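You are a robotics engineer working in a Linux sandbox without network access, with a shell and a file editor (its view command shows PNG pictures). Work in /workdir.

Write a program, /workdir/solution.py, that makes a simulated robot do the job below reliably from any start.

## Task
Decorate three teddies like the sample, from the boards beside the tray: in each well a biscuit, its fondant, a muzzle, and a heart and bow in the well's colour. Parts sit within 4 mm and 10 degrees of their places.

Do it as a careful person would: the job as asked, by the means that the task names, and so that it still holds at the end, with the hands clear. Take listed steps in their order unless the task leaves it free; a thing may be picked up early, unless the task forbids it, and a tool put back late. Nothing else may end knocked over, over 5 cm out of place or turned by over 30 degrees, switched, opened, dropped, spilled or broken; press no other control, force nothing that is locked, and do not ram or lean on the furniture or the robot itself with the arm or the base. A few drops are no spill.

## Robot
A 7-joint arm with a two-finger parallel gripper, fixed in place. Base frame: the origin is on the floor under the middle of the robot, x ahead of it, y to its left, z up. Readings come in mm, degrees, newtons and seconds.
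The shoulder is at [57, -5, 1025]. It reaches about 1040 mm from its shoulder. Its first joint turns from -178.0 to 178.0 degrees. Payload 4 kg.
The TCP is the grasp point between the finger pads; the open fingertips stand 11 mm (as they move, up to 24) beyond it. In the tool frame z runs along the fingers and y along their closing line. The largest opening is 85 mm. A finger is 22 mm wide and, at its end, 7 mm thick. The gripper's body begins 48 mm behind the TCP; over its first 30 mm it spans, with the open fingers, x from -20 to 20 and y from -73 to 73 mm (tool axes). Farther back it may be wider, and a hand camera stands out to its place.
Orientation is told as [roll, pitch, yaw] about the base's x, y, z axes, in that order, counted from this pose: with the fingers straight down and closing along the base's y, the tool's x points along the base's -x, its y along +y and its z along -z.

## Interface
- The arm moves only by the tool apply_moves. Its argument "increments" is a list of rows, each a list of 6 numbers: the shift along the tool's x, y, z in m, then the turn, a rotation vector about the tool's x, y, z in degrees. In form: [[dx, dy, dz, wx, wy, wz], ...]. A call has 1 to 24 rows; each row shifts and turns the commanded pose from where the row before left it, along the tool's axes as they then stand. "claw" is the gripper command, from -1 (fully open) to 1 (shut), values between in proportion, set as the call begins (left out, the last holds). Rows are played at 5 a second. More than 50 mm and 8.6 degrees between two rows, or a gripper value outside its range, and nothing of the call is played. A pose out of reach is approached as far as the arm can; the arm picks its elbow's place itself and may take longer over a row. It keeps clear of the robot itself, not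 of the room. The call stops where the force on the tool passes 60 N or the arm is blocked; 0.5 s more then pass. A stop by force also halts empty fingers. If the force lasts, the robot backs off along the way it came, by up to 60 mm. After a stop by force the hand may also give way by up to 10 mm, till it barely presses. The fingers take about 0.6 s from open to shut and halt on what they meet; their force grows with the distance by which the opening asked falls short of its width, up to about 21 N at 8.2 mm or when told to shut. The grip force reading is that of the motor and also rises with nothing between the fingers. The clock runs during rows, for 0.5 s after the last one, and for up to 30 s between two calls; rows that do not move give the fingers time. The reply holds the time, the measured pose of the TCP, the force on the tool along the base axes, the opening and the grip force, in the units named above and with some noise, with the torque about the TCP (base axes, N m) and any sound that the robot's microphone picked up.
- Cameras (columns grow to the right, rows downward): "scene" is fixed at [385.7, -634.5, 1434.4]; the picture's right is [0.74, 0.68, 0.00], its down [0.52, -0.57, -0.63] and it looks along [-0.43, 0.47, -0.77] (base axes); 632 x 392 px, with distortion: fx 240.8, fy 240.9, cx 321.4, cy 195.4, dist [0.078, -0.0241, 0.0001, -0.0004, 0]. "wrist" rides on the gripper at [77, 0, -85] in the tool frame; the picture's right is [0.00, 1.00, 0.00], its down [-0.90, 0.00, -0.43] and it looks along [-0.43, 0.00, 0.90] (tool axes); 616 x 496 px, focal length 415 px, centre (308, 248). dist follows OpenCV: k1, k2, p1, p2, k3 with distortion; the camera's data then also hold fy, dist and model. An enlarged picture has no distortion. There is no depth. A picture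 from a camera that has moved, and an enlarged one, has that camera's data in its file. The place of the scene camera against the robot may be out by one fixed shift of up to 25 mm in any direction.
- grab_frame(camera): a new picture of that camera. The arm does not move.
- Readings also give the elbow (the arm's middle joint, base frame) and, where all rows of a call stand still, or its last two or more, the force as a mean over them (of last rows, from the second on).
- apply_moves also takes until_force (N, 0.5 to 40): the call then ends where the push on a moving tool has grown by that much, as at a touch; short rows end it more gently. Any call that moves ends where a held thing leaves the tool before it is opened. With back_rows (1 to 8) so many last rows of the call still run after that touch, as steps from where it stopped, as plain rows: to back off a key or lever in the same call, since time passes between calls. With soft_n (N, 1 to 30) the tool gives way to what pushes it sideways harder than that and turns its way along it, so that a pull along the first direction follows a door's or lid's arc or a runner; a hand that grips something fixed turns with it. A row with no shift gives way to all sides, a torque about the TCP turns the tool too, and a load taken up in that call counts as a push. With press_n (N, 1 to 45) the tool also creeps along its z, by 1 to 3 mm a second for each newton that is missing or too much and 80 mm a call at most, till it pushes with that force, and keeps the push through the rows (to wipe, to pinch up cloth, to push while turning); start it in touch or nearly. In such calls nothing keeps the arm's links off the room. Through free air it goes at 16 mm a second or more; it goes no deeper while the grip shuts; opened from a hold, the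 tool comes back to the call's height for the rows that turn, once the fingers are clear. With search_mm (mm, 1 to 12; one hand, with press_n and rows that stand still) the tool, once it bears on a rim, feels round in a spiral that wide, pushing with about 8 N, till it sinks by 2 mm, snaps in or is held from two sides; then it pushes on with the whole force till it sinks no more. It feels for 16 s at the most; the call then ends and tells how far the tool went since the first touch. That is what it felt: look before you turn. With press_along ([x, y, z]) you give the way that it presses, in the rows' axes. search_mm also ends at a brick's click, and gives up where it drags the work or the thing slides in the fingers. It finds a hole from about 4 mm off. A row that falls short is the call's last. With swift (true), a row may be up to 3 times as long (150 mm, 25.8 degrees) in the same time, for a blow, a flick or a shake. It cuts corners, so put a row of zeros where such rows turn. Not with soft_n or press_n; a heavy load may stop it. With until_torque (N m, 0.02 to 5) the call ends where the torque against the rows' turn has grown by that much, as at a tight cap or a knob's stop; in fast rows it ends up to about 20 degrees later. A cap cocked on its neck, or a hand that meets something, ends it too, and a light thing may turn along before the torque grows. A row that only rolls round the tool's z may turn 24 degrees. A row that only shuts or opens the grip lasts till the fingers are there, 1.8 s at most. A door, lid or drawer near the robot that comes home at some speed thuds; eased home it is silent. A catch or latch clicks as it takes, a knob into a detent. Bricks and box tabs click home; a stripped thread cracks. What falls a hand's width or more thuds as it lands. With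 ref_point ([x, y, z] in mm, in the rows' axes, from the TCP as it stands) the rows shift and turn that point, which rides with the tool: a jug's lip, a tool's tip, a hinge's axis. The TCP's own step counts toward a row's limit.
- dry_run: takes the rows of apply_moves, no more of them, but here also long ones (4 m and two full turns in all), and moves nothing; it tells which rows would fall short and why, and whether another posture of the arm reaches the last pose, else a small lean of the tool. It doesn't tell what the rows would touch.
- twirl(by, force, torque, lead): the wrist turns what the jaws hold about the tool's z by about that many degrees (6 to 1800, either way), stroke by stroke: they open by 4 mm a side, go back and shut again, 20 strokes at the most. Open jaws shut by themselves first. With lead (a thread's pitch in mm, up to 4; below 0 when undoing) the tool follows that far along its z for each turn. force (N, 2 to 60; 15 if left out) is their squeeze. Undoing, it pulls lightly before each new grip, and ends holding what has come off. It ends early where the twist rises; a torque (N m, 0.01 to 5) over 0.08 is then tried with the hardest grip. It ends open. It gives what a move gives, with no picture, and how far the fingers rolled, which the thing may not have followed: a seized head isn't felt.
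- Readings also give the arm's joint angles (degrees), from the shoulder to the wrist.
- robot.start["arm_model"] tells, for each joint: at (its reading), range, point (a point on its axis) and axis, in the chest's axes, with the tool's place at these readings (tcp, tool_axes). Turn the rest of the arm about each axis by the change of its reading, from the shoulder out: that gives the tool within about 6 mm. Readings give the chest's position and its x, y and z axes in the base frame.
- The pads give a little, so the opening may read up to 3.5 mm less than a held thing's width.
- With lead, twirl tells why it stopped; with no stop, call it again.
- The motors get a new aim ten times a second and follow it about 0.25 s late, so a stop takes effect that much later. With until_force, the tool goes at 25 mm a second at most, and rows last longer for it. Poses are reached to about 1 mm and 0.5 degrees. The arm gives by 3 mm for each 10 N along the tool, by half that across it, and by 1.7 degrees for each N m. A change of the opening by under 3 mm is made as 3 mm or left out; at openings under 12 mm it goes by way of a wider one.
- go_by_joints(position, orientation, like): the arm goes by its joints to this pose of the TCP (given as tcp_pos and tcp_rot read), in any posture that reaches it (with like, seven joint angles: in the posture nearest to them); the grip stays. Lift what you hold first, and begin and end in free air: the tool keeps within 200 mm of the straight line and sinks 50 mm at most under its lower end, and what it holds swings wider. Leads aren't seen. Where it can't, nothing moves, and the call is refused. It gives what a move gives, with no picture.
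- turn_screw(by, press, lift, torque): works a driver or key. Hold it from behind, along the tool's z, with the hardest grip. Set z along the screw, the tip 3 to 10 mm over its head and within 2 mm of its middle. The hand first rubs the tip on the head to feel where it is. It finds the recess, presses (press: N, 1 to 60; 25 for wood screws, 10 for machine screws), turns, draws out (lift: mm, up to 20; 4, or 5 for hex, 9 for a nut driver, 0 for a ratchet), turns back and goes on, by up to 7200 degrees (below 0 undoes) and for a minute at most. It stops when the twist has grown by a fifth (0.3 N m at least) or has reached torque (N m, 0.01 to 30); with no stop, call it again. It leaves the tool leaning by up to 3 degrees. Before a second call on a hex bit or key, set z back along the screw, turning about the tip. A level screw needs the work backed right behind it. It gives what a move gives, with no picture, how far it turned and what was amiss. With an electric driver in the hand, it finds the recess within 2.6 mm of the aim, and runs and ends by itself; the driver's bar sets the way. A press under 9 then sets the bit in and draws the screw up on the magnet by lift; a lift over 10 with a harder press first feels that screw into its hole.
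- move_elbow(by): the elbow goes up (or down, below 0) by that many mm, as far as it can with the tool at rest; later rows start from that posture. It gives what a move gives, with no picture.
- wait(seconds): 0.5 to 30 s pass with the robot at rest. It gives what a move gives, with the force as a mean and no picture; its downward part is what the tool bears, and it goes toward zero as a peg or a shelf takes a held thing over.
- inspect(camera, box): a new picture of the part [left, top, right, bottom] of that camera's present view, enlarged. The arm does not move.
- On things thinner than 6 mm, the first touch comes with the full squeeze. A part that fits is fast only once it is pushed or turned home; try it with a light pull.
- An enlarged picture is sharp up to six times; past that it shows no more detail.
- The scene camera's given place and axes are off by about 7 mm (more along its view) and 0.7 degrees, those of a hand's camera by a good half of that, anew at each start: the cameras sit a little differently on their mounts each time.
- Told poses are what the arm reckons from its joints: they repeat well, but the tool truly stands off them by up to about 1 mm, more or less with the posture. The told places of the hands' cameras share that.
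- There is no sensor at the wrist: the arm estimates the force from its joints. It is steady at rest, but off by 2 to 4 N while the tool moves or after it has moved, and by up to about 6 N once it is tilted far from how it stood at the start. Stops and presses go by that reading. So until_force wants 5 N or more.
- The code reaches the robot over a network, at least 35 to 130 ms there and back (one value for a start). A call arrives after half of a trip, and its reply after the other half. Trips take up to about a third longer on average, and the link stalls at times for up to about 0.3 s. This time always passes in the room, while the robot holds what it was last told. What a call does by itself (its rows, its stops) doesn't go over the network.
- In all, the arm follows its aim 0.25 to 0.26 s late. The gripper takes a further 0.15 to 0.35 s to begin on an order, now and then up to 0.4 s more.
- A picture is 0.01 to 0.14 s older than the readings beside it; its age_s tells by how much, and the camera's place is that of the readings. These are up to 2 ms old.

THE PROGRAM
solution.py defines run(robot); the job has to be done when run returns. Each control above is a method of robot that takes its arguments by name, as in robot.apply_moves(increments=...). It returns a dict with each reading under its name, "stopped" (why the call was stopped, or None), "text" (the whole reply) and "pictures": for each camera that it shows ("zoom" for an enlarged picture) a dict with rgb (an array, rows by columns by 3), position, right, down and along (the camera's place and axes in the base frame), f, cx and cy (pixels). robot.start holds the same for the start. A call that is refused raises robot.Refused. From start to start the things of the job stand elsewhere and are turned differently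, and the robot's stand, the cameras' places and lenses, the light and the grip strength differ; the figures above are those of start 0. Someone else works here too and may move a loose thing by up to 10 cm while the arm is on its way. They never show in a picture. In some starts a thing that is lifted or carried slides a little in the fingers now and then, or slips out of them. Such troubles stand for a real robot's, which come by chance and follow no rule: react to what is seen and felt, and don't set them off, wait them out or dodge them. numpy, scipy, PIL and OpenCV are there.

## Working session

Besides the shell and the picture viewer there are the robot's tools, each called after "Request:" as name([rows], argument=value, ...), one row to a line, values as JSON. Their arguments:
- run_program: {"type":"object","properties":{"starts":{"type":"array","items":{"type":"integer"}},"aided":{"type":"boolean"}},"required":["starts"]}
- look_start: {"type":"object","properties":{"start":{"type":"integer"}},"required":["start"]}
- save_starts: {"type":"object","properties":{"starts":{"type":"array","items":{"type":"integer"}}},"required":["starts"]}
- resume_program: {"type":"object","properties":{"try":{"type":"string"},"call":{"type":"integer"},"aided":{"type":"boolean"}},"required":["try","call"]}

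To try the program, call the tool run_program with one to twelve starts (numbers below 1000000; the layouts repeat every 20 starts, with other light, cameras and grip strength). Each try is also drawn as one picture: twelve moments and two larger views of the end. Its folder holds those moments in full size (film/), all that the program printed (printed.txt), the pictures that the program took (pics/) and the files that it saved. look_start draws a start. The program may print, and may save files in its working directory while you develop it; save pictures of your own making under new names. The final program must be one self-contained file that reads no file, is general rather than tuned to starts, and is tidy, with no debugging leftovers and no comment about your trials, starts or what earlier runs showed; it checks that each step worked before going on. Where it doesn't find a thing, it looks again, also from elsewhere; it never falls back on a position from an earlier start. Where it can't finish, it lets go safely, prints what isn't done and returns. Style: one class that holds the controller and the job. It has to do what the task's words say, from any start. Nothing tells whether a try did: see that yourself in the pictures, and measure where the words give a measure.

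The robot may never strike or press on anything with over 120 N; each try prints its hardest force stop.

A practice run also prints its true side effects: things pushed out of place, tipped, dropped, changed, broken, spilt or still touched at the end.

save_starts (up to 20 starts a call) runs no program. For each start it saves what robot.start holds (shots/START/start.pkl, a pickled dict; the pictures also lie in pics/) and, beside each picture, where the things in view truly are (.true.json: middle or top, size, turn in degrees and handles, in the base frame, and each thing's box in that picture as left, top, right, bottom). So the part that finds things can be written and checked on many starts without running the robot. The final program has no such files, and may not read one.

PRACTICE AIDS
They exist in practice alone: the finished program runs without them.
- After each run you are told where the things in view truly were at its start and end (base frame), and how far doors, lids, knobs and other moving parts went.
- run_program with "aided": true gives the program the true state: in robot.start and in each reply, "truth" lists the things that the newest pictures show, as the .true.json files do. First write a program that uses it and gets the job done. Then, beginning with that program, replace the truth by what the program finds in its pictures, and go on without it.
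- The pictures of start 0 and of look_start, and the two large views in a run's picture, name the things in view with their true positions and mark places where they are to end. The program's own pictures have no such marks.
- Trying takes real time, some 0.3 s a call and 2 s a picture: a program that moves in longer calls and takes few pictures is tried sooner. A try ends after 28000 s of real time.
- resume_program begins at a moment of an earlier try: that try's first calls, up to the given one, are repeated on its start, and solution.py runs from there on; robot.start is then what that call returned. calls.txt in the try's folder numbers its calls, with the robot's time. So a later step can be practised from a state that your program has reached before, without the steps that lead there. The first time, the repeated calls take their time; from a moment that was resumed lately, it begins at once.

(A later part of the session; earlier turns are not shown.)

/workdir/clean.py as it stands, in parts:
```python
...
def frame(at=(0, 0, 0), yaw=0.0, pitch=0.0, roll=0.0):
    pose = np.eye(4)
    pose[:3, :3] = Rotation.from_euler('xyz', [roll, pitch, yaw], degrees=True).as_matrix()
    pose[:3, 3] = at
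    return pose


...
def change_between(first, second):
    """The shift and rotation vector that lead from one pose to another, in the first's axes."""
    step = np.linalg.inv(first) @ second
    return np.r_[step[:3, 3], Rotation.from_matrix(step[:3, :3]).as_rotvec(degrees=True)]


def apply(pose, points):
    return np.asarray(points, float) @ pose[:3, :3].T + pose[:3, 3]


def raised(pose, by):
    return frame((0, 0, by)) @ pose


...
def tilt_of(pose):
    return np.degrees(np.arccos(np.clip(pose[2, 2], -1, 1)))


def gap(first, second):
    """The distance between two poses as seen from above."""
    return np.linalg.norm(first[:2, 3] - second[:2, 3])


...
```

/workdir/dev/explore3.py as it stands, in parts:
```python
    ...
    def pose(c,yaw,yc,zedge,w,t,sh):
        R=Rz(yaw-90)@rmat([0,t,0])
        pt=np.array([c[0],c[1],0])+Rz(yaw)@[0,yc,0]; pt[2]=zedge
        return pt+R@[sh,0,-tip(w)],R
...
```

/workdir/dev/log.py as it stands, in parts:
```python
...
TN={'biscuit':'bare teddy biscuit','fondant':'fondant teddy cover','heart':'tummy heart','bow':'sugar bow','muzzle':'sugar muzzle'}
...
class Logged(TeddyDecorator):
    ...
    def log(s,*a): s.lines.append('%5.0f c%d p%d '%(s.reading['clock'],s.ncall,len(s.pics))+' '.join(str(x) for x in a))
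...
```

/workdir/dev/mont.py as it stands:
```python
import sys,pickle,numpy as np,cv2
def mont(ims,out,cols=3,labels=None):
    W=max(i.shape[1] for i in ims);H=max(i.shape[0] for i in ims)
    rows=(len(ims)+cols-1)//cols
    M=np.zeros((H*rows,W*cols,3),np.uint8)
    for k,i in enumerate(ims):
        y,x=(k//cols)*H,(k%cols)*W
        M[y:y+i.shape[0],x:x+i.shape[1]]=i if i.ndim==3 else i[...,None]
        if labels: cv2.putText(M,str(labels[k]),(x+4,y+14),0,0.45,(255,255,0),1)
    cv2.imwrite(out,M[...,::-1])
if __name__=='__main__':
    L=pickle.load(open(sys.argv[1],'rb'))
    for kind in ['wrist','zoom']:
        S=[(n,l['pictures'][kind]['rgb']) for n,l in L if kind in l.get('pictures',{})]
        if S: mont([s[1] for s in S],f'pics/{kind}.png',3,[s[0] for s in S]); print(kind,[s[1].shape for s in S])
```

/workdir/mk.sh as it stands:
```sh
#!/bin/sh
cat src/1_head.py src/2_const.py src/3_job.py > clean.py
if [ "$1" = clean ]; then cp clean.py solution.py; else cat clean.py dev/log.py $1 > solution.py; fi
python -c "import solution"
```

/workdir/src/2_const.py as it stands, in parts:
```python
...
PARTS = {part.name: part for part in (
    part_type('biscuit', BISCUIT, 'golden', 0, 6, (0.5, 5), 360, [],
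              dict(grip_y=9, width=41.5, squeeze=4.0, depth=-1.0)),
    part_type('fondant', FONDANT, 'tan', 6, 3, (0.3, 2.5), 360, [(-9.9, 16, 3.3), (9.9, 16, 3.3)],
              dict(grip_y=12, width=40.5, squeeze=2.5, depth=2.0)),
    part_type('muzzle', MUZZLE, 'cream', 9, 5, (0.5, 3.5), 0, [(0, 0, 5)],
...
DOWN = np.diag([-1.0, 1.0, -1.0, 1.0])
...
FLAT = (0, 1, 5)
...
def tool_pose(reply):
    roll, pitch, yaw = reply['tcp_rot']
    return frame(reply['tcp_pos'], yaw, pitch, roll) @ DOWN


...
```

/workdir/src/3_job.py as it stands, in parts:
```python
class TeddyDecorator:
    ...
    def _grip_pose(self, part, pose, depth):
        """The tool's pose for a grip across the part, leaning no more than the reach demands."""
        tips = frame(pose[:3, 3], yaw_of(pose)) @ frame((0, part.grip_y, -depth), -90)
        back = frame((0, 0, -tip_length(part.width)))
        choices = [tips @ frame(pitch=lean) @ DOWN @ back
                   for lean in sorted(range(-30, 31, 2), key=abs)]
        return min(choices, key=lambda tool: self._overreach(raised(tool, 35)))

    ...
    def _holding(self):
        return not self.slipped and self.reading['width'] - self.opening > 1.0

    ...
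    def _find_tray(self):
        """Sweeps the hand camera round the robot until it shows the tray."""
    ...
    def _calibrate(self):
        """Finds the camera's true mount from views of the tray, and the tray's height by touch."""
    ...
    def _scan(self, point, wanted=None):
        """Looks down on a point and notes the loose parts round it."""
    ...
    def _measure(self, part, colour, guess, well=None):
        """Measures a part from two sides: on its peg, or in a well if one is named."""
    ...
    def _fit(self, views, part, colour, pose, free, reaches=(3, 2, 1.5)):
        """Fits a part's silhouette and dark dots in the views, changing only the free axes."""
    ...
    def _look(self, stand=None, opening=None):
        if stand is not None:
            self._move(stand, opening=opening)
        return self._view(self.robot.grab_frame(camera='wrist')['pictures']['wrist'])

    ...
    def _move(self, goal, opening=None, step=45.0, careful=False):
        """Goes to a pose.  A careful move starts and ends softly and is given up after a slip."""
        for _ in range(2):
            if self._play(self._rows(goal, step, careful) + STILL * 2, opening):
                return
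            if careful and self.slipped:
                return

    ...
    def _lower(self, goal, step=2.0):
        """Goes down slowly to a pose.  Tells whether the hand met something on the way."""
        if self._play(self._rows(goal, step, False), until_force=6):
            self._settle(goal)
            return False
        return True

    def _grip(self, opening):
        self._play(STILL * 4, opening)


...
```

```bash
cd /workdir; cut -c1-210 runs/013_start5/log.txt | head -130
```

```text
    0 c0 p0   trayfit 1 (537.2 328.3 755.0 y-48.3 t0.0) m 1.00
   30 c13 p6   trayfit 5 (534.1 327.4 754.3 y-48.3 t0.0) m 1.00
   39 c16 p6 stop [528.8, 322.0, 778.6] [-2.3, -0.9, 2.3] 10.0 stopped in row 21: the force on the tool changed by as much as was ask 1.8
   40 c17 p6   trayfit 5 (534.1 327.4 754.7 y-48.3 t0.0) m 1.00
   40 c17 p6 cal [-2.55, -3.46, 0.24, -0.03, 0.24, 0.17] (534.1 327.4 754.7 y-48.3 t0.0) true(535 328 z750-759 y-48 t0 270x100x9) [ 0.  -0.   4.9]
   56 c25 p10   locate fondant (233.9 551.0 763.5 y-49.5 t0.0) m 0.94 dots 4
   56 c25 p10   locate muzzle (239.0 555.4 767.5 y0.0 t0.0) m 0.99 dots 2
   56 c25 p10   locate heart (222.2 541.0 767.1 y-49.4 t0.0) m 1.00 dots 0
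   56 c25 p10   locate bow (250.9 565.4 767.3 y130.7 t0.0) m 1.00 dots 0
   56 c25 p10 layout {'muzzle': '(0.1 6.6 0.0 y0.0 t0.0)', 'heart': '(0.1 -15.5 0.0 y0.0 t0.0)', 'bow': '(0.1 22.3 0.0 y0.4 t0.0)'} {('biscuit', 'golden'): 3, ('fondant', 'tan'): 3, ('muzzle', 'cream'): 3, ('he
   56 c25 p10 FILL 2 biscuit
   61 c29 p12   locate biscuit (404.9 484.5 761.2 y-49.4 t0.0) m 0.99 dots 0
   61 c29 p12  measure biscuit golden None (404.9 484.5 761.2 y-49.4 t0.0) m 0.99 true(406 485 z762-768 y-49 t0 60x60x6) 
   70 c36 p12   grip ask 37.5 w 42.2 F 14.1 [411.2, 490.0, 783.9] [0.0, 0.2, -139.5]
   72 c37 p12  pick biscuit True lean 0 w 42.2 F 15.0 true(406 485 z784-790 y-49 t0 60x60x6)
   76 c39 p13 !!   held biscuit [-0.6  4.1  0.1] m 0.89 dots 0 (597.2 268.4 782.7 y-48.3 t0.1) true(598 268 z781-790 y-49 t3 60x60x6) w 41.4 12.4
   86 c47 p15   locate biscuit (593.7 265.7 755.3 y-48.6 t0.0) m 0.99 dots 0
   86 c47 p15  measure biscuit golden 2 (593.7 265.7 755.3 y-48.6 t0.0) m 0.99 true(595 266 z755-761 y-48 t0 60x60x6) [-0.3 -0.7  0.6  0.   0.  -0.2]
   86 c47 p15 FILL 1 biscuit
   90 c51 p17   locate biscuit (351.8 546.8 761.5 y-49.4 t0.0) m 0.99 dots 0
   90 c51 p17  measure biscuit golden None (351.9 546.8 761.7 y-49.4 t0.0) m 0.99 true(353 547 z762-768 y-49 t0 60x60x6) 
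  100 c58 p17   grip ask 37.5 w 42.9 F 15.5 [358.9, 552.8, 784.5] [0.0, 0.1, -139.4]
  102 c59 p17  pick biscuit True lean 0 w 42.9 F 15.1 true(352 547 z783-789 y-49 t0 60x60x6)
  106 c61 p18   held biscuit [-0.3 -0.5  0.8] m 0.94 dots 0 (537.1 330.3 782.6 y-47.5 t0.2) true(538 331 z783-789 y-48 t0 60x60x6) w 42.9 15.1
  115 c69 p20   locate biscuit (536.5 330.4 754.3 y-48.0 t0.0) m 0.96 dots 0
  115 c69 p20  measure biscuit golden 1 (536.6 330.5 754.7 y-48.0 t0.0) m 0.95 true(538 331 z755-761 y-48 t0 60x60x6) [-0.6  0.3  0.   0.   0.   0.3]
  115 c69 p20 FILL 0 biscuit
  120 c73 p22   locate biscuit (298.5 609.1 761.8 y-49.4 t0.0) m 0.99 dots 0
  120 c73 p22  measure biscuit golden None (298.5 609.0 761.7 y-49.4 t0.0) m 0.99 true(299 609 z762-768 y-49 t0 60x60x6) 
  128 c78 p22   grip ask 37.5 w 42.9 F 15.0 [305.9, 614.8, 785.0] [0.1, 0.2, -139.4]
  129 c79 p22  pick biscuit True lean 0 w 42.9 F 15.1 true(299 609 z783-789 y-49 t0 60x60x6)
  134 c81 p23   held biscuit [-0.9  0.1  0.1] m 0.94 dots 0 (479.4 395.2 783.2 y-48.2 t0.4) true(481 395 z783-790 y-48 t0 60x60x6) w 42.9 15.7
  144 c90 p25   locate biscuit (480.1 394.4 755.2 y-48.6 t0.0) m 0.96 dots 0
  144 c90 p25  measure biscuit golden 0 (480.1 394.4 755.2 y-48.6 t0.0) m 0.96 true(481 394 z755-761 y-48 t0 60x60x6) [-0.1  0.6  0.5  0.   0.  -0.2]
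  144 c90 p25 FILL 0 fondant
  149 c94 p27   locate fondant (698.5 188.9 761.6 y-36.9 t0.0) m 1.00 dots 4
  149 c94 p27  measure fondant tan None (698.5 188.9 761.6 y-36.9 t0.0) m 1.00 true(700 189 z762-766 y-37 t0 58x58x4) 
  156 c98 p27   grip ask 38.0 w 40.0 F 7.1 [705.7, 198.9, 781.7] [-0.1, 0.1, -126.9]
  158 c99 p27 !! stop [705.6, 198.8, 803.0] [0.9, 0.3, -2.2] 37.7 stopped in row 5: the held thing left the tool; the commanded pose is  30.7
  162 c102 p27 !!  pick fondant False lean 0 w 51.4 F 0.1 true(700 190 z762-766 y-35 t0 58x58x4)
  163 c104 p28 !! scan [706. 198. 833.] {('fondant', 'tan'): ['(763.2 140.2 761.7 y-36.0 t0.0)', '(828.2 90.2 761.7 y-36.0 t0.0)', '(696.5 190.4 761.7 y-36.0 t0.0)']}
  167 c108 p30   locate fondant (698.0 189.7 761.3 y-35.3 t0.0) m 0.99 dots 4
  167 c108 p30  measure fondant tan None (698.1 189.8 761.7 y-35.3 t0.0) m 0.99 true(700 190 z762-766 y-35 t0 58x58x4) 
  174 c112 p30   grip ask 38.0 w 40.3 F 6.6 [705.3, 199.9, 782.1] [-0.1, 0.3, -125.4]
  176 c113 p30  pick fondant True lean 0 w 40.3 F 6.2 true(699 189 z783-786 y-35 t0 58x58x4)
  178 c114 p30 !! stop [641.5, 258.4, 803.3] [-0.1, -1.3, -1.0] 38.5 stopped in row 8: the held thing left the tool; the commanded pose is  20.4
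  178 c114 p30 !!  put failed fondant [641.5, 258.4, 803.3] true(670 215 z749-766 y-31 t12 58x58x4)
  179 c116 p31 !! scan [642. 258. 803.] {('fondant', 'tan'): ['(763.2 140.2 761.7 y-36.0 t0.0)', '(828.2 90.2 761.7 y-36.0 t0.0)', '(666.4 217.3 761.7 y-30.0 t0.0)']}
  183 c120 p33   locate fondant (668.1 215.2 755.0 y-31.4 t11.4) m 1.00 dots 4
  183 c120 p33  measure fondant tan None (668.1 215.2 755.0 y-31.4 t11.4) m 1.00 true(670 216 z749-766 y-31 t12 58x58x4) 
  187 c122 p33 !! stop [675.2, 225.0, 781.6] [-1.0, 1.4, 1.6] 51.1 stopped in row 7: the force on the tool changed by as much as was aske 30.8
  197 c130 p33 !!  pick fondant False lean 0 w 51.1 F 0.1 true(664 221 z750-762 y-37 t9 58x58x4)
  199 c132 p34 !! scan [675. 225. 814.] {('fondant', 'tan'): ['(763.2 140.2 761.7 y-36.0 t0.0)', '(828.2 90.2 761.7 y-36.0 t0.0)', '(662.0 221.6 761.7 y-36.0 t0.0)']}
  203 c136 p36   locate fondant (662.5 220.3 754.2 y-36.9 t7.9) m 1.00 dots 4
  203 c136 p36  measure fondant tan None (662.5 220.3 754.2 y-36.9 t7.9) m 1.00 true(664 221 z750-762 y-37 t9 58x58x4) 
  212 c142 p36   grip ask 34.9 w 34.8 F 1.6 [670.4, 229.4, 777.1] [0.2, 0.4, -126.9]
  215 c144 p36 !!  pick fondant False lean 0 w 51.4 F 0.1 true(661 221 z750-762 y-35 t9 58x58x4)
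  217 c146 p37 !! scan [670. 229. 805.] {('fondant', 'tan'): ['(763.2 140.2 761.7 y-36.0 t0.0)', '(828.2 90.2 761.7 y-36.0 t0.0)', '(659.6 222.3 761.7 y-36.0 t0.0)']}
  221 c150 p39   locate fondant (659.7 221.3 753.8 y-35.8 t8.1) m 1.00 dots 4
  221 c150 p39  measure fondant tan None (659.7 221.3 753.8 y-35.8 t8.1) m 1.00 true(661 221 z750-762 y-35 t9 58x58x4) 
  228 c156 p39   grip ask 44.5 w 44.8 F 2.2 [668.5, 230.7, 775.7] [-0.1, 0.1, -126.1]
  232 c158 p39   grip ask 34.9 w 36.3 F 3.4 [669.4, 230.3, 776.8] [0.4, 0.1, -125.9]
  233 c159 p39 !! stop [667.5, 230.5, 799.7] [-2.1, 1.7, -1.5] 35.1 stopped in row 3: the held thing left the tool; the commanded pose is  26.5
  237 c162 p39 !!  pick fondant False lean 0 w 51.1 F 0.0 true(657 223 z750-761 y-36 t8 58x58x4)
  239 c164 p40 !! scan [669. 230. 835.] {('fondant', 'tan'): ['(763.2 140.2 761.7 y-36.0 t0.0)', '(828.2 90.2 761.7 y-36.0 t0.0)', '(656.5 223.0 761.7 y-36.0 t0.0)']}
  242 c168 p42   locate fondant (656.0 222.6 753.7 y-36.8 t7.1) m 1.00 dots 4
  242 c168 p42  measure fondant tan None (656.0 222.6 753.7 y-36.8 t7.1) m 1.00 true(657 223 z750-761 y-36 t8 58x58x4) 
  250 c174 p42   grip ask 44.5 w 44.8 F 1.5 [664.2, 231.3, 775.8] [-0.1, 0.0, -126.7]
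  256 c178 p42 !!  pick fondant False lean 0 w 51.1 F 0.0 true(657 223 z750-762 y-36 t8 58x58x4)
  258 c180 p43 !! scan [664. 231. 803.] {('fondant', 'tan'): ['(763.2 140.2 761.7 y-36.0 t0.0)', '(828.2 90.2 761.7 y-36.0 t0.0)', '(655.8 223.1 761.7 y-36.0 t0.0)']}
  262 c184 p45   locate fondant (655.5 222.9 754.3 y-36.1 t7.5) m 1.00 dots 4
  262 c184 p45  measure fondant tan None (655.5 222.9 754.3 y-36.1 t7.5) m 1.00 true(657 223 z750-762 y-36 t8 58x58x4) 
  274 c191 p45 !!  pick fondant False lean 0 w 52.2 F 0.0 true(655 225 z750-762 y-35 t8 58x58x4)
  274 c191 p45 !! fill failed 0 fondant
  274 c191 p45 FILL 1 fondant
  277 c195 p47   locate fondant (760.0 143.5 761.4 y-36.5 t0.0) m 1.00 dots 4
  277 c195 p47  measure fondant tan None (760.0 143.5 761.4 y-36.5 t0.0) m 1.00 true(762 143 z762-765 y-36 t0 58x58x4) 
  285 c200 p47   grip ask 38.0 w 40.3 F 6.5 [766.1, 152.1, 781.7] [-0.1, 4.2, -126.6]
  287 c201 p47 !! stop [766.8, 151.9, 802.9] [-0.3, 1.3, -2.3] 38.1 stopped in row 5: the held thing left the tool; the commanded pose is  39.0
  291 c204 p47 !!  pick fondant False lean 4 w 52.2 F 0.0 true(768 143 z762-765 y-34 t0 58x58x4)
  293 c206 p48 !! scan [767. 152. 833.] {('fondant', 'tan'): ['(828.2 90.2 761.7 y-36.0 t0.0)', '(765.4 143.6 761.7 y-36.0 t0.0)']}
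  297 c210 p50   locate fondant (765.7 142.9 761.2 y-33.7 t0.0) m 1.00 dots 4
  297 c210 p50  measure fondant tan None (765.7 143.1 761.7 y-33.7 t0.0) m 1.00 true(768 143 z762-765 y-34 t0 58x58x4) 
  304 c214 p50   grip ask 38.0 w 40.0 F 6.5 [770.6, 151.1, 781.6] [0.1, 6.1, -123.7]
  306 c215 p50  pick fondant True lean 6 w 40.0 F 6.2 true(767 143 z783-788 y-32 t1 58x58x4)
  308 c216 p50 !! stop [620.8, 272.8, 803.0] [-1.0, 0.4, 0.3] 38.1 stopped in row 12: the held thing left the tool; the commanded pose is 15.0
  308 c216 p50 !!  put failed fondant [620.8, 272.8, 803.0] true(655 224 z751-761 y-35 t6 58x58x4)
  310 c218 p51 !! scan [621. 273. 803.] {('fondant', 'tan'): ['(828.2 90.2 761.7 y-36.0 t0.0)', '(676.7 226.7 761.7 y-42.0 t0.0)']}
  314 c222 p53   locate fondant (678.5 225.3 759.5 y-40.9 t6.1) m 0.76 dots 4
  314 c222 p53  measure fondant tan None (678.5 225.3 759.5 y-40.9 t6.1) m 0.76 true(680 225 z757-767 y-41 t6 58x58x4) 
  322 c228 p53   grip ask 44.5 w 44.8 F 1.9 [687.3, 233.4, 782.5] [0.7, 0.5, -131.1]
  323 c229 p53   grip ask 38.0 w 38.1 F 1.5 [687.5, 234.2, 783.3] [0.7, 0.3, -131.2]
  324 c230 p53   grip ask 34.9 w 35.9 F 3.6 [688.1, 234.0, 783.5] [0.8, 0.2, -131.2]
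  328 c232 p53 !!  pick fondant False lean 0 w 51.1 F 0.2 true(678 226 z757-767 y-39 t6 58x58x4)
  330 c234 p54 !! scan [686. 233. 807.] {('fondant', 'tan'): ['(828.2 90.2 761.7 y-36.0 t0.0)', '(676.1 227.2 761.7 y-42.0 t0.0)']}
  334 c238 p56   locate fondant (676.9 225.6 759.9 y-39.6 t5.4) m 0.72 dots 4
  334 c238 p56  measure fondant tan None (676.9 225.6 759.9 y-39.6 t5.4) m 0.72 true(678 226 z757-767 y-39 t6 58x58x4) 
  341 c244 p56   grip ask 44.5 w 45.1 F 1.6 [686.7, 233.5, 782.3] [0.5, 0.1, -129.9]
  343 c245 p56   grip ask 38.0 w 38.9 F 0.9 [687.0, 235.4, 783.3] [0.4, 0.3, -129.6]
  344 c246 p56   grip ask 34.9 w 35.1 F 2.0 [687.4, 235.5, 783.7] [0.4, 0.3, -129.7]
  347 c248 p56 !!  pick fondant False lean 0 w 51.4 F 0.0 true(679 229 z757-767 y-37 t6 58x58x4)
  349 c250 p57 !! scan [685. 235. 806.] {('fondant', 'tan'): ['(828.2 90.2 761.7 y-36.0 t0.0)', '(678.0 230.1 761.7 y-36.0 t0.0)']}
  353 c254 p59   locate fondant (678.0 229.0 760.5 y-37.2 t5.1) m 0.74 dots 4
  353 c254 p59  measure fondant tan None (678.0 229.0 760.5 y-37.2 t5.1) m 0.74 true(679 229 z757-767 y-37 t6 58x58x4) 
  361 c260 p59   grip ask 44.5 w 44.8 F 2.1 [686.8, 237.2, 782.3] [0.6, 0.1, -127.4]
  362 c261 p59   grip ask 38.0 w 38.5 F 1.4 [686.6, 238.1, 783.2] [0.4, -0.1, -127.4]
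  364 c262 p59   grip ask 34.9 w 35.1 F 2.7 [686.9, 238.2, 783.7] [0.3, 0.1, -127.5]
  367 c264 p59 !!  pick fondant False lean 0 w 51.4 F 0.0 true(677 230 z757-767 y-35 t6 58x58x4)
  369 c266 p60 !! scan [686. 238. 809.] {('fondant', 'tan'): ['(828.2 90.2 761.7 y-36.0 t0.0)', '(675.5 230.3 761.7 y-36.0 t0.0)', '(817.5 106.3 761.7 y-36.0 t0.0)']}
  373 c270 p62   locate fondant (675.8 229.6 760.7 y-35.8 t5.4) m 0.77 dots 4
  373 c270 p62  measure fondant tan None (675.8 229.6 760.7 y-35.8 t5.4) m 0.77 true(677 230 z757-767 y-35 t6 58x58x4) 
  380 c276 p62   grip ask 44.5 w 44.8 F 1.4 [684.0, 237.7, 782.6] [0.2, 0.2, -126.0]
  382 c277 p62   grip ask 38.0 w 38.1 F 1.1 [683.9, 239.4, 783.5] [0.1, 0.0, -126.0]
  384 c278 p62   grip ask 34.9 w 36.3 F 4.5 [684.0, 239.2, 783.7] [0.3, 0.2, -125.5]
  385 c279 p62 !! stop [682.2, 239.0, 798.9] [-1.1, 0.5, -1.1] 35.1 stopped in row 3: the held thing left the tool; the commanded pose is  27.6
  389 c282 p62 !!  pick fondant False lean 0 w 52.2 F 0.1 true(673 229 z758-767 y-33 t5 58x58x4)
  391 c284 p63 !! scan [684. 239. 835.] {('fondant', 'tan'): ['(817.5 106.3 761.7 y-36.0 t0.0)', '(828.2 90.2 761.7 y-36.0 t0.0)', '(670.8 230.5 761.7 y-30.0 t0.0)']}
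  395 c288 p65   locate fondant (670.9 229.4 760.2 y-32.8 t4.5) m 0.78 dots 4
  395 c288 p65  measure fondant tan None (670.9 229.4 760.2 y-32.8 t4.5) m 0.78 true(673 229 z758-767 y-33 t5 58x58x4) 
  402 c294 p65   grip ask 44.5 w 44.8 F 1.6 [679.2, 238.4, 782.7] [0.4, 0.3, -122.8]
  404 c295 p65   grip ask 38.0 w 38.9 F 3.1 [679.8, 238.8, 783.2] [0.4, 0.1, -122.9]
  406 c296 p65   grip ask 34.9 w 35.5 F 3.6 [679.8, 239.0, 783.7] [0.2, 0.1, -122.9]
  409 c298 p65 !!  pick fondant False lean 0 w 52.2 F 0.1 true(671 229 z758-767 y-29 t5 58x58x4)
  409 c298 p65 !! fill failed 1 fondant
  409 c298 p65 FILL 2 fondant
  413 c302 p67   locate fondant (815.3 109.9 760.4 y-35.9 t0.0) m 1.00 dots 4
  413 c302 p67  measure fondant tan None (815.3 109.9 760.4 y-35.9 t0.0) m 1.00 true(817 109 z762-765 y-36 t0 58x58x4) 
  422 c309 p67   grip ask 38.0 w 40.0 F 5.4 [818.8, 114.1, 779.9] [-0.2, 16.0, -126.0]
  424 c310 p67  pick fondant True lean 16 w 40.0 F 5.4 true(817 110 z784-787 y-35 t0 58x58x4)
  428 c312 p68   trayfit 1 (534.9 327.3 754.7 y-48.9 t0.0) m 0.55
```

```bash
cd /workdir; tail -n +131 runs/013_start5/log.txt | grep -v locate | cut -c1-170 | head -90; cat > dev/show.py <<'E'
import pickle,sys,cv2,numpy as np
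sys.path.insert(0,'dev')
from mont import mont
P=pickle.load(open(sys.argv[1]+'/pics.pkl','rb')); idx=[int(x) for x in sys.argv[2:]]
ims=[(255*(cv2.imdecode(P[i-1]['pic']['rgb'],1)/255)**.75).astype(np.uint8) for i in idx]
mont(ims,'pics/a.png',min(3,len(ims)) if len(ims)!=4 else 2,[f"{i} {P[i-1]['tag']}" for i in idx])
E
python dev/show.py runs/013_start5 13 32 33 52 53 68
```

```text
  428 c312 p68   trayfit 1 (610.7 378.7 754.7 y137.4 t0.0) m 0.52
  430 c314 p69   trayfit 1 (524.7 328.0 754.7 y-45.3 t0.0) m 0.98
  434 c316 p70   held fondant [-0.1 -0.6  0.8] m 0.94 dots 2 (587.6 269.8 782.6 y-44.7 t0.4) true(590 270 z784-788 y-45 t1 58x58x4) w 40.0 5.2
  443 c324 p72  measure fondant tan 2 (589.5 269.6 760.7 y-45.7 t0.0) m 0.96 true(591 270 z761-764 y-45 t0 58x58x4) [ 0.2  0.4  0.   0.   0.  -0.4]
  443 c324 p72 FILL 2 muzzle
  448 c328 p74  measure muzzle cream None (336.5 415.2 761.7 y-45.3 t0.0) m 1.00 true(338 416 z762-767 y-49 t0 14x14x5) 
  456 c335 p74   grip ask 9.3 w 13.3 F 11.7 [337.0, 414.6, 785.4] [0.0, 0.1, -135.4]
  458 c336 p74  pick muzzle True lean 0 w 13.3 F 11.5 true(338 416 z783-788 y-49 t0 14x14x5)
  463 c338 p75   held muzzle [-0.2  0.9 -0. ] m 0.96 dots 1 (594.4 274.9 782.4 y-45.3 t0.1) true(595 274 z783-788 y-49 t0 14x14x5) w 13.3 11.8
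  473 c348 p77  measure muzzle cream 2 (593.1 273.5 763.7 y-45.3 t0.0) m 0.89 true(595 274 z764-769 y-50 t0 14x14x5) [-0.1 -1.4  0.   0.   0.   0. ]
  473 c348 p77 FILL 2 heart
  478 c354 p80 !!  measure heart green None (684.8 103.5 761.4 y-35.2 t0.0) m 0.99 true(686 104 z762-767 y-36 t0 19x17x4) 
  485 c358 p80   grip ask 14.5 w 18.1 F 11.7 [686.0, 105.2, 784.2] [0.0, -0.1, -125.0]
  487 c359 p80  pick heart True lean 0 w 18.1 F 11.4 true(685 104 z783-788 y-35 t0 19x17x4)
  490 c361 p81   held heart [-1.   0.8  0.8] m 0.98 dots 0 (578.6 260.6 782.7 y-44.5 t0.2) true(580 260 z783-788 y-46 t0 19x17x4) w 18.1 10.6
  501 c372 p83  measure heart green 2 (577.1 258.0 763.7 y-47.5 t0.0) m 0.99 true(579 258 z764-769 y-48 t0 19x17x4) [-0.3 -1.2  0.   0.   0.  -2. ]
  501 c372 p83 FILL 2 bow
  507 c378 p86 !!  measure bow green None (764.0 9.3 761.7 y-35.7 t0.0) m 1.00 true(766 9 z762-767 y-36 t0 21x10x5) 
  515 c384 p86   grip ask 16.5 w 19.6 F 12.0 [764.5, 8.7, 785.2] [0.0, -0.1, -125.9]
  517 c385 p86  pick bow True lean 0 w 19.6 F 11.3 true(765 10 z782-787 y-36 t0 21x10x5)
  522 c387 p87   held bow [-0.1  0.4  0.8] m 0.98 dots 0 (605.6 286.0 782.0 y-44.1 t0.1) true(607 286 z782-787 y-45 t0 21x10x5) w 19.6 11.6
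  532 c396 p89  measure bow green 2 (604.9 284.9 763.7 y-46.7 t0.0) m 0.99 true(607 285 z764-769 y-46 t0 21x10x5) [-0.  -0.3  0.   0.   0.  -1.5]
  535 c400 p91   inspect muzzle [ 0.  -1.8  0. ] m 0.93 dots 2 (592.7 273.3 763.7 y-45.5 t0.0) true(595 273 z764-769 y-50 t0 14x14x5) w 85.1 0.0
  535 c400 p91   inspect heart [-0.2 -1.5 -2.2] m 0.99 dots 0 (577.0 258.1 763.7 y-47.6 t0.0) true(579 258 z764-769 y-48 t0 19x17x4) w 85.1 0.0
  535 c400 p91   inspect bow [ 0.2 -0.5 -1. ] m 1.00 dots 0 (604.9 285.0 763.7 y-46.1 t0.0) true(607 285 z764-769 y-46 t0 21x10x5) w 85.1 0.0
  535 c400 p91 FILL 0 fondant
  537 c402 p92 !!  measure fondant tan None None true(671 229 z758-767 y-29 t5 58x58x4) 
  543 c406 p94 !! scan [282. 510. 755.] {('fondant', 'tan'): []}
  547 c408 p95 !! scan [724. 104. 755.] {('fondant', 'tan'): ['(669.3 230.0 761.7 y-30.0 t0.0)']}
  551 c412 p97  measure fondant tan None (669.0 228.7 759.7 y-29.6 t5.2) m 0.80 true(671 229 z758-767 y-29 t5 58x58x4) 
  559 c418 p97   grip ask 44.5 w 44.8 F 1.4 [676.5, 238.2, 782.5] [0.7, -0.2, -119.8]
  560 c419 p97   grip ask 38.0 w 38.9 F 3.6 [675.8, 240.0, 783.5] [0.6, 0.2, -119.8]
  562 c420 p97   grip ask 34.9 w 35.9 F 4.8 [676.0, 240.1, 784.0] [0.4, 0.1, -119.9]
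  566 c422 p97 !!  pick fondant False lean 0 w 52.2 F 0.0 true(669 231 z758-767 y-27 t5 58x58x4)
  568 c424 p98 !! scan [676. 239. 808.] {('fondant', 'tan'): ['(665.4 232.3 761.7 y-30.0 t0.0)']}
  572 c428 p100  measure fondant tan None (667.1 230.9 760.4 y-27.0 t5.8) m 0.80 true(669 231 z758-767 y-27 t5 58x58x4) 
  579 c434 p100   grip ask 44.5 w 45.5 F 1.1 [673.3, 240.8, 782.5] [0.5, 0.1, -117.0]
  581 c435 p100   grip ask 38.0 w 37.4 F 3.4 [674.6, 240.7, 783.7] [0.2, 0.3, -117.1]
  583 c436 p100   grip ask 34.9 w 35.5 F 6.1 [674.6, 240.9, 783.7] [0.3, 0.1, -117.2]
  586 c438 p100 !!  pick fondant False lean 0 w 52.2 F 0.1 true(666 231 z758-768 y-25 t6 58x58x4)
  588 c440 p101 !! scan [673. 241. 809.] {('fondant', 'tan'): ['(664.5 231.4 761.7 y-24.0 t0.0)']}
  592 c444 p103  measure fondant tan None (665.0 230.6 760.3 y-24.6 t5.9) m 0.83 true(666 231 z758-768 y-25 t6 58x58x4) 
  600 c450 p103   grip ask 44.5 w 44.8 F 1.4 [670.8, 239.5, 782.6] [0.3, 0.1, -114.8]
  602 c451 p103   grip ask 38.0 w 38.1 F 1.7 [670.8, 240.2, 783.8] [0.2, 0.3, -114.5]
  603 c452 p103   grip ask 34.9 w 36.3 F 4.6 [671.3, 240.6, 784.0] [0.2, 0.3, -114.6]
  604 c453 p103 !! stop [669.1, 240.2, 794.9] [-0.4, 0.8, -0.7] 35.1 stopped in row 3: the held thing left the tool; the commanded pose is  37.5
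  608 c456 p103 !!  pick fondant False lean 0 w 51.1 F 0.0 true(662 229 z758-768 y-22 t6 58x58x4)
  610 c458 p104 !! scan [671. 240. 836.] {('fondant', 'tan'): ['(659.4 230.2 761.7 y-24.0 t0.0)']}
  614 c462 p106  measure fondant tan None (660.0 228.7 760.2 y-22.1 t6.4) m 0.81 true(662 229 z758-768 y-22 t6 58x58x4) 
  622 c468 p106   grip ask 44.5 w 44.8 F 1.9 [664.9, 238.3, 782.4] [0.6, 0.2, -112.4]
  624 c469 p106   grip ask 38.0 w 38.5 F 2.2 [665.1, 238.8, 783.4] [0.3, 0.1, -111.9]
  626 c470 p106   grip ask 34.9 w 35.5 F 4.9 [665.7, 239.0, 783.9] [0.3, 0.2, -112.1]
  629 c472 p106 !!  pick fondant False lean 0 w 52.2 F 0.1 true(657 229 z757-768 y-20 t5 58x58x4)
  631 c474 p107 !! scan [664. 239. 809.] {('fondant', 'tan'): ['(655.2 229.4 761.7 y-18.0 t0.0)']}
  635 c478 p109  measure fondant tan None (655.3 229.3 760.6 y-20.1 t6.1) m 0.83 true(657 229 z757-768 y-20 t5 58x58x4) 
  642 c484 p109   grip ask 44.5 w 45.1 F 1.6 [660.0, 240.7, 782.7] [0.0, 0.0, -110.0]
  645 c485 p109   grip ask 38.0 w 36.6 F 2.7 [660.0, 241.9, 783.9] [0.0, -0.1, -110.4]
  646 c486 p109 !! stop [659.1, 243.2, 784.4] [0.0, -0.9, 0.1] 34.8 stopped in row 3: the held thing left the tool; the commanded pose is  39.8
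  649 c488 p109 !!  pick fondant False lean 0 w 51.4 F 0.0 true(652 232 z757-768 y-16 t5 58x58x4)
  651 c490 p110 !! scan [660. 243. 814.] {('fondant', 'tan'): ['(649.5 232.9 761.7 y-18.0 t0.0)']}
  655 c494 p112  measure fondant tan None (651.0 231.9 760.2 y-15.8 t5.9) m 0.85 true(652 232 z757-768 y-16 t5 58x58x4) 
  663 c500 p112   grip ask 44.5 w 44.8 F 1.6 [655.9, 243.3, 782.1] [0.7, 0.3, -106.0]
  665 c501 p112   grip ask 38.0 w 38.9 F 3.3 [655.9, 244.3, 783.4] [0.5, 0.3, -105.8]
  667 c502 p112   grip ask 34.9 w 35.9 F 4.7 [655.6, 244.7, 783.9] [0.4, 0.0, -105.9]
  671 c504 p112 !!  pick fondant False lean 0 w 52.2 F 0.1 true(649 233 z757-767 y-14 t5 58x58x4)
  673 c506 p113 !! scan [654. 244. 809.] {('fondant', 'tan'): ['(647.1 233.8 761.7 y-12.0 t0.0)']}
  677 c510 p115  measure fondant tan None (647.8 232.5 760.2 y-13.8 t5.3) m 0.86 true(649 233 z757-767 y-14 t5 58x58x4) 
  685 c516 p115   grip ask 44.5 w 44.8 F 1.6 [652.0, 243.5, 782.6] [0.5, 0.3, -103.9]
  686 c517 p115   grip ask 38.0 w 38.9 F 2.8 [652.7, 244.1, 783.3] [0.4, 0.3, -103.9]
  688 c518 p115   grip ask 34.9 w 35.5 F 4.0 [652.0, 245.0, 783.8] [0.4, 0.0, -104.0]
  691 c520 p115 !!  pick fondant False lean 0 w 52.2 F 0.1 true(647 236 z757-767 y-7 t5 58x58x4)
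  691 c520 p115 !! fill failed 0 fondant
  691 c520 p115 FILL 1 fondant
  696 c524 p117 !! scan [280. 511. 755.] {('fondant', 'tan'): []}
  700 c526 p118 !! scan [722. 105. 755.] {('fondant', 'tan'): ['(646.3 235.7 761.7 y-6.0 t0.0)']}
  705 c530 p120  measure fondant tan None (645.5 235.4 759.5 y-7.1 t4.7) m 0.89 true(647 236 z757-767 y-7 t5 58x58x4) 
  714 c537 p120   grip ask 38.0 w 40.3 F 7.5 [647.3, 247.5, 780.0] [-0.2, 0.0, -96.9]
  716 c538 p120  pick fondant True lean 0 w 40.3 F 7.2 true(647 236 z780-790 y-7 t5 58x58x4)
  719 c540 p121   held fondant [-0.5 -0.9  1. ] m 0.79 dots 2 (524.5 331.6 783.1 y-44.3 t0.5) true(527 332 z783-788 y-45 t1 58x58x4) w 40.3 6.8
  729 c549 p123  measure fondant tan 1 (526.7 330.9 760.7 y-47.9 t0.0) m 0.94 true(528 331 z761-764 y-48 t0 58x58x4) [ 0.7  0.1  0.   0.   0.  -2.5]
  729 c549 p123 FILL 1 muzzle
  733 c553 p125  measure muzzle cream None (307.2 449.4 761.7 y-45.4 t0.0) m 0.98 true(308 450 z762-767 y-49 t0 14x14x5) 
  741 c559 p125   grip ask 9.3 w 13.3 F 13.0 [307.2, 449.4, 784.8] [0.2, 0.1, -135.6]
  743 c560 p125  pick muzzle True lean 0 w 13.3 F 12.2 true(308 450 z783-788 y-49 t0 14x14x5)
  747 c562 p126   held muzzle [-0.6  0.8  0. ] m 1.00 dots 1 (531.0 336.4 783.4 y-46.4 t0.3) true(532 336 z784-789 y-50 t0 14x14x5) w 13.3 12.7
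  756 c570 p128  measure muzzle cream 1 (530.3 332.9 763.7 y-45.4 t0.0) m 0.89 true(532 333 z764-769 y-52 t0 14x14x5) [ 1.5 -2.6  0.   0.   0.  -0. ]
  764 c575 p128   grip ask 9.3 w 13.3 F 14.0 [530.2, 333.3, 788.4] [-0.1, -0.2, -135.6]
  765 c576 p128  pick muzzle True lean 0 w 13.3 F 14.1 true(531 334 z784-789 y-53 t0 14x14x5)
  766 c578 p129   held muzzle [-1.4  1.1 -0. ] m 1.00 dots 1 (531.0 337.3 783.2 y-46.7 t0.0) true(532 337 z784-789 y-54 t0 14x14x5) w 13.3 14.0
  775 c586 p131  measure muzzle cream 1 (530.7 335.1 763.7 y-45.4 t0.0) m 0.94 true(532 336 z764-769 y-55 t0 14x14x5) [ 0.2 -0.8  0.   0.   0.   0. ]
```

View /workdir/pics/a.png

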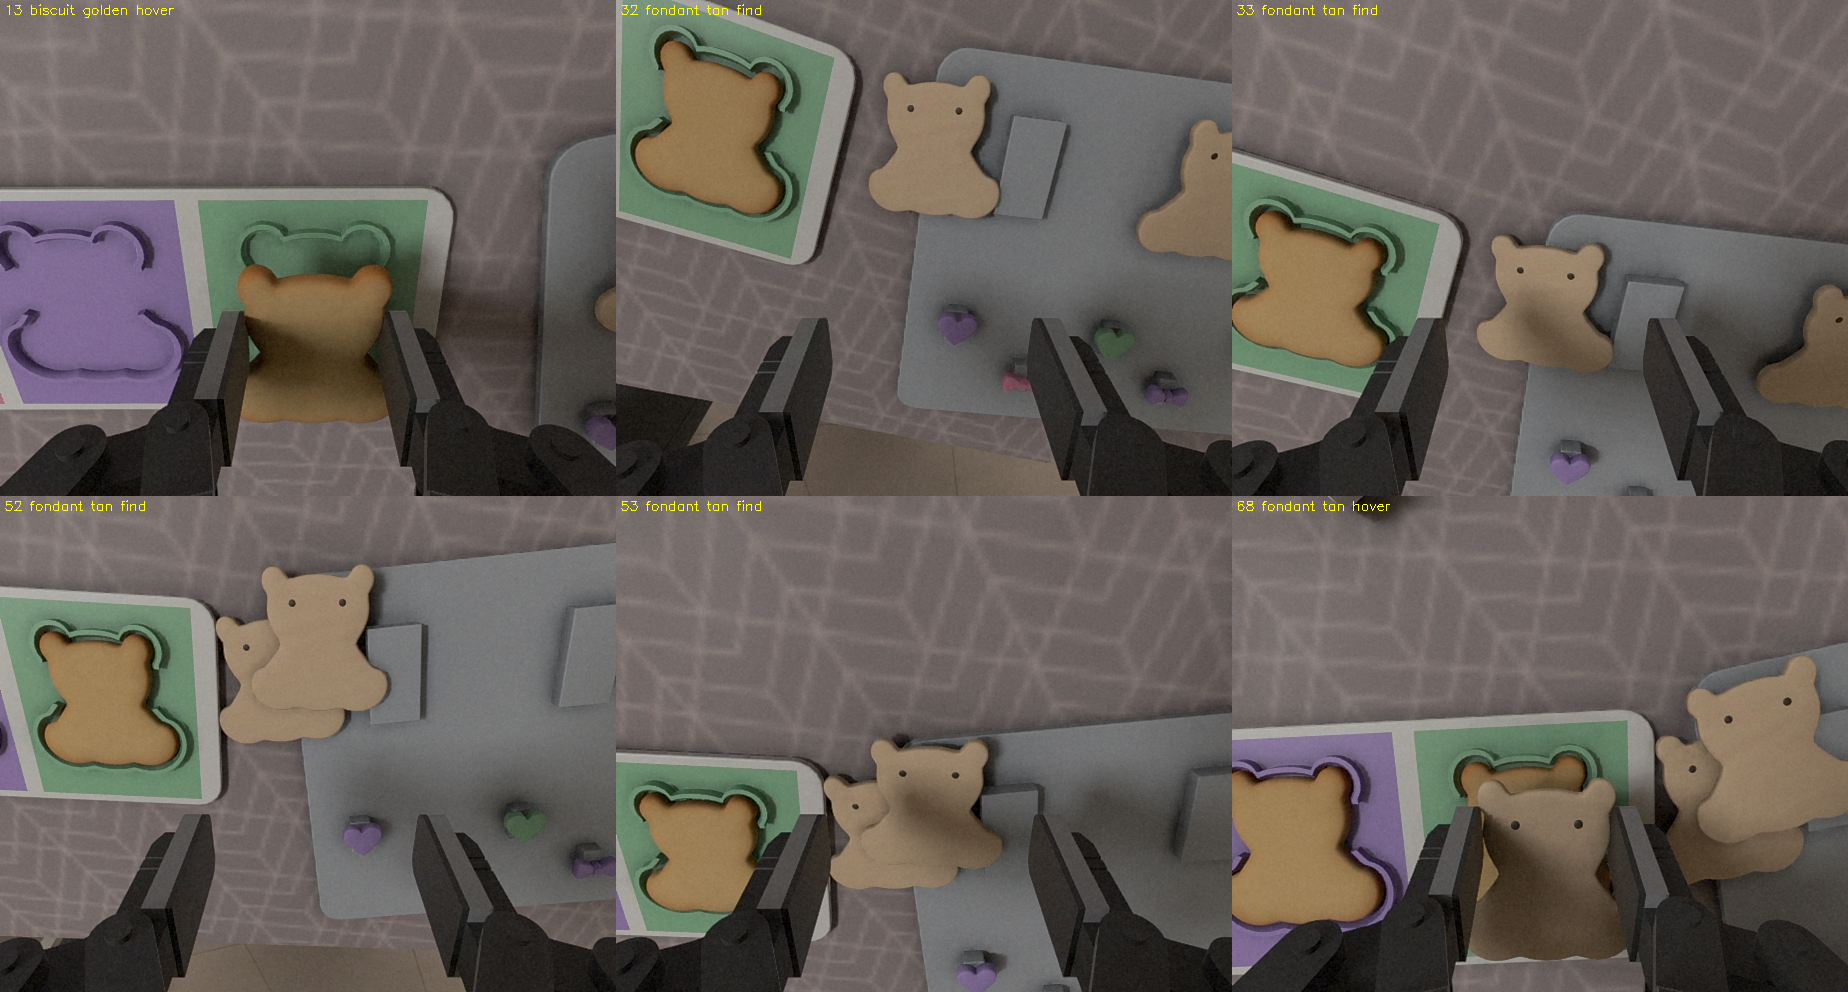

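```bash
cd /workdir; cat > dev/x1.py <<'E'
CFG=[(8,4,35.5),(8,2,35.5),(4,4,35.5),(12,2,38),(8,4,33),(4,2.5,34)]
class X(Logged):
    def run(s):
        s._find_tray(); s._calibrate()
        s._scan(apply(s.tray,(300,-15,0)))
        part=PARTS['fondant']; k=int(s.robot.start['tcp_pos'][0]*10); out=[]
        for guess in sorted(s.stock['fondant','tan'],key=lambda p:gap(p,s.tray)):
            f=s._measure(part,'tan',guess); home=f.pose
            for i in range(5):
                k+=1; yc,dp,ask=CFG[k%len(CFG)]; part.grip_y=yc; part.width=39.5
                g=s._grip_pose(part,f.pose,dp); s._move(raised(g,12),opening=50,step=20); s._lower(g)
                s._grip(43.5); s._grip(ask); r=s.reading; s.slipped=False
                line='%s lean %d w %.1f F %.1f'%((yc,dp,ask),round(tilt_of(s.aim@DOWN)),r['width'],r['gripper_force'])
                hold=np.linalg.inv(tool_pose(r))@f.pose; up=raised(s.aim,21)
                s._move(up,step=10); ph='lift'
                if s._holding():
                    ph='carry'; s._move(frame(home[:3,:3]@(-60,-110,0))@up,step=25,careful=True)
                    if s._holding(): s._move(up,step=25,careful=True)
                if s._holding():
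                    v=s._look(); h=s._fit([v],part,'tan',v.tool@hold,FLAT,(4,2,1.5)); d=change_between(v.tool@hold,h.pose)[[0,1,5]]
                    t=min([t for t in s.truth if t['name']==TN['fondant']],key=lambda t:np.linalg.norm(t['centre'][:2]-h.pose[:2,3]))
                    line+=' | w %.1f held %s t%d'%(s.reading['width'],d,t['tilt'])
                    hold=np.linalg.inv(v.tool)@h.pose
                    s._lower(raised(home,dp+1)@np.linalg.inv(hold)); at=tool_pose(s.reading)@hold
                    line+=' at %s'%change_between(home,at)[[0,1,5]]
                else: line+=' SLIP '+ph
                s._grip(49); s._move(raised(s.aim,25),step=15)
                f=s._measure(part,'tan',home)
                if f: line+=' end %s'%change_between(home,f.pose)[[0,1,5]]
                t=min([t for t in s.truth if t['name']==TN['fondant']],key=lambda t:np.linalg.norm(t['centre'][:2]-home[:2,3]))
                bad=t['size'][0]<57.5; out.append(line+(' BROKEN' if bad else ''))
                if f is None or gap(f.pose,home)>8 or bad: break
            out.append('-')
        open('x.txt','w').write('\n'.join(out)+'\n')
    def score(s): pass
    def note(s,*a): s.log('!!',*a)
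Logged=X
E
./mk.sh dev/x1.py
```

```text
(no output)
```

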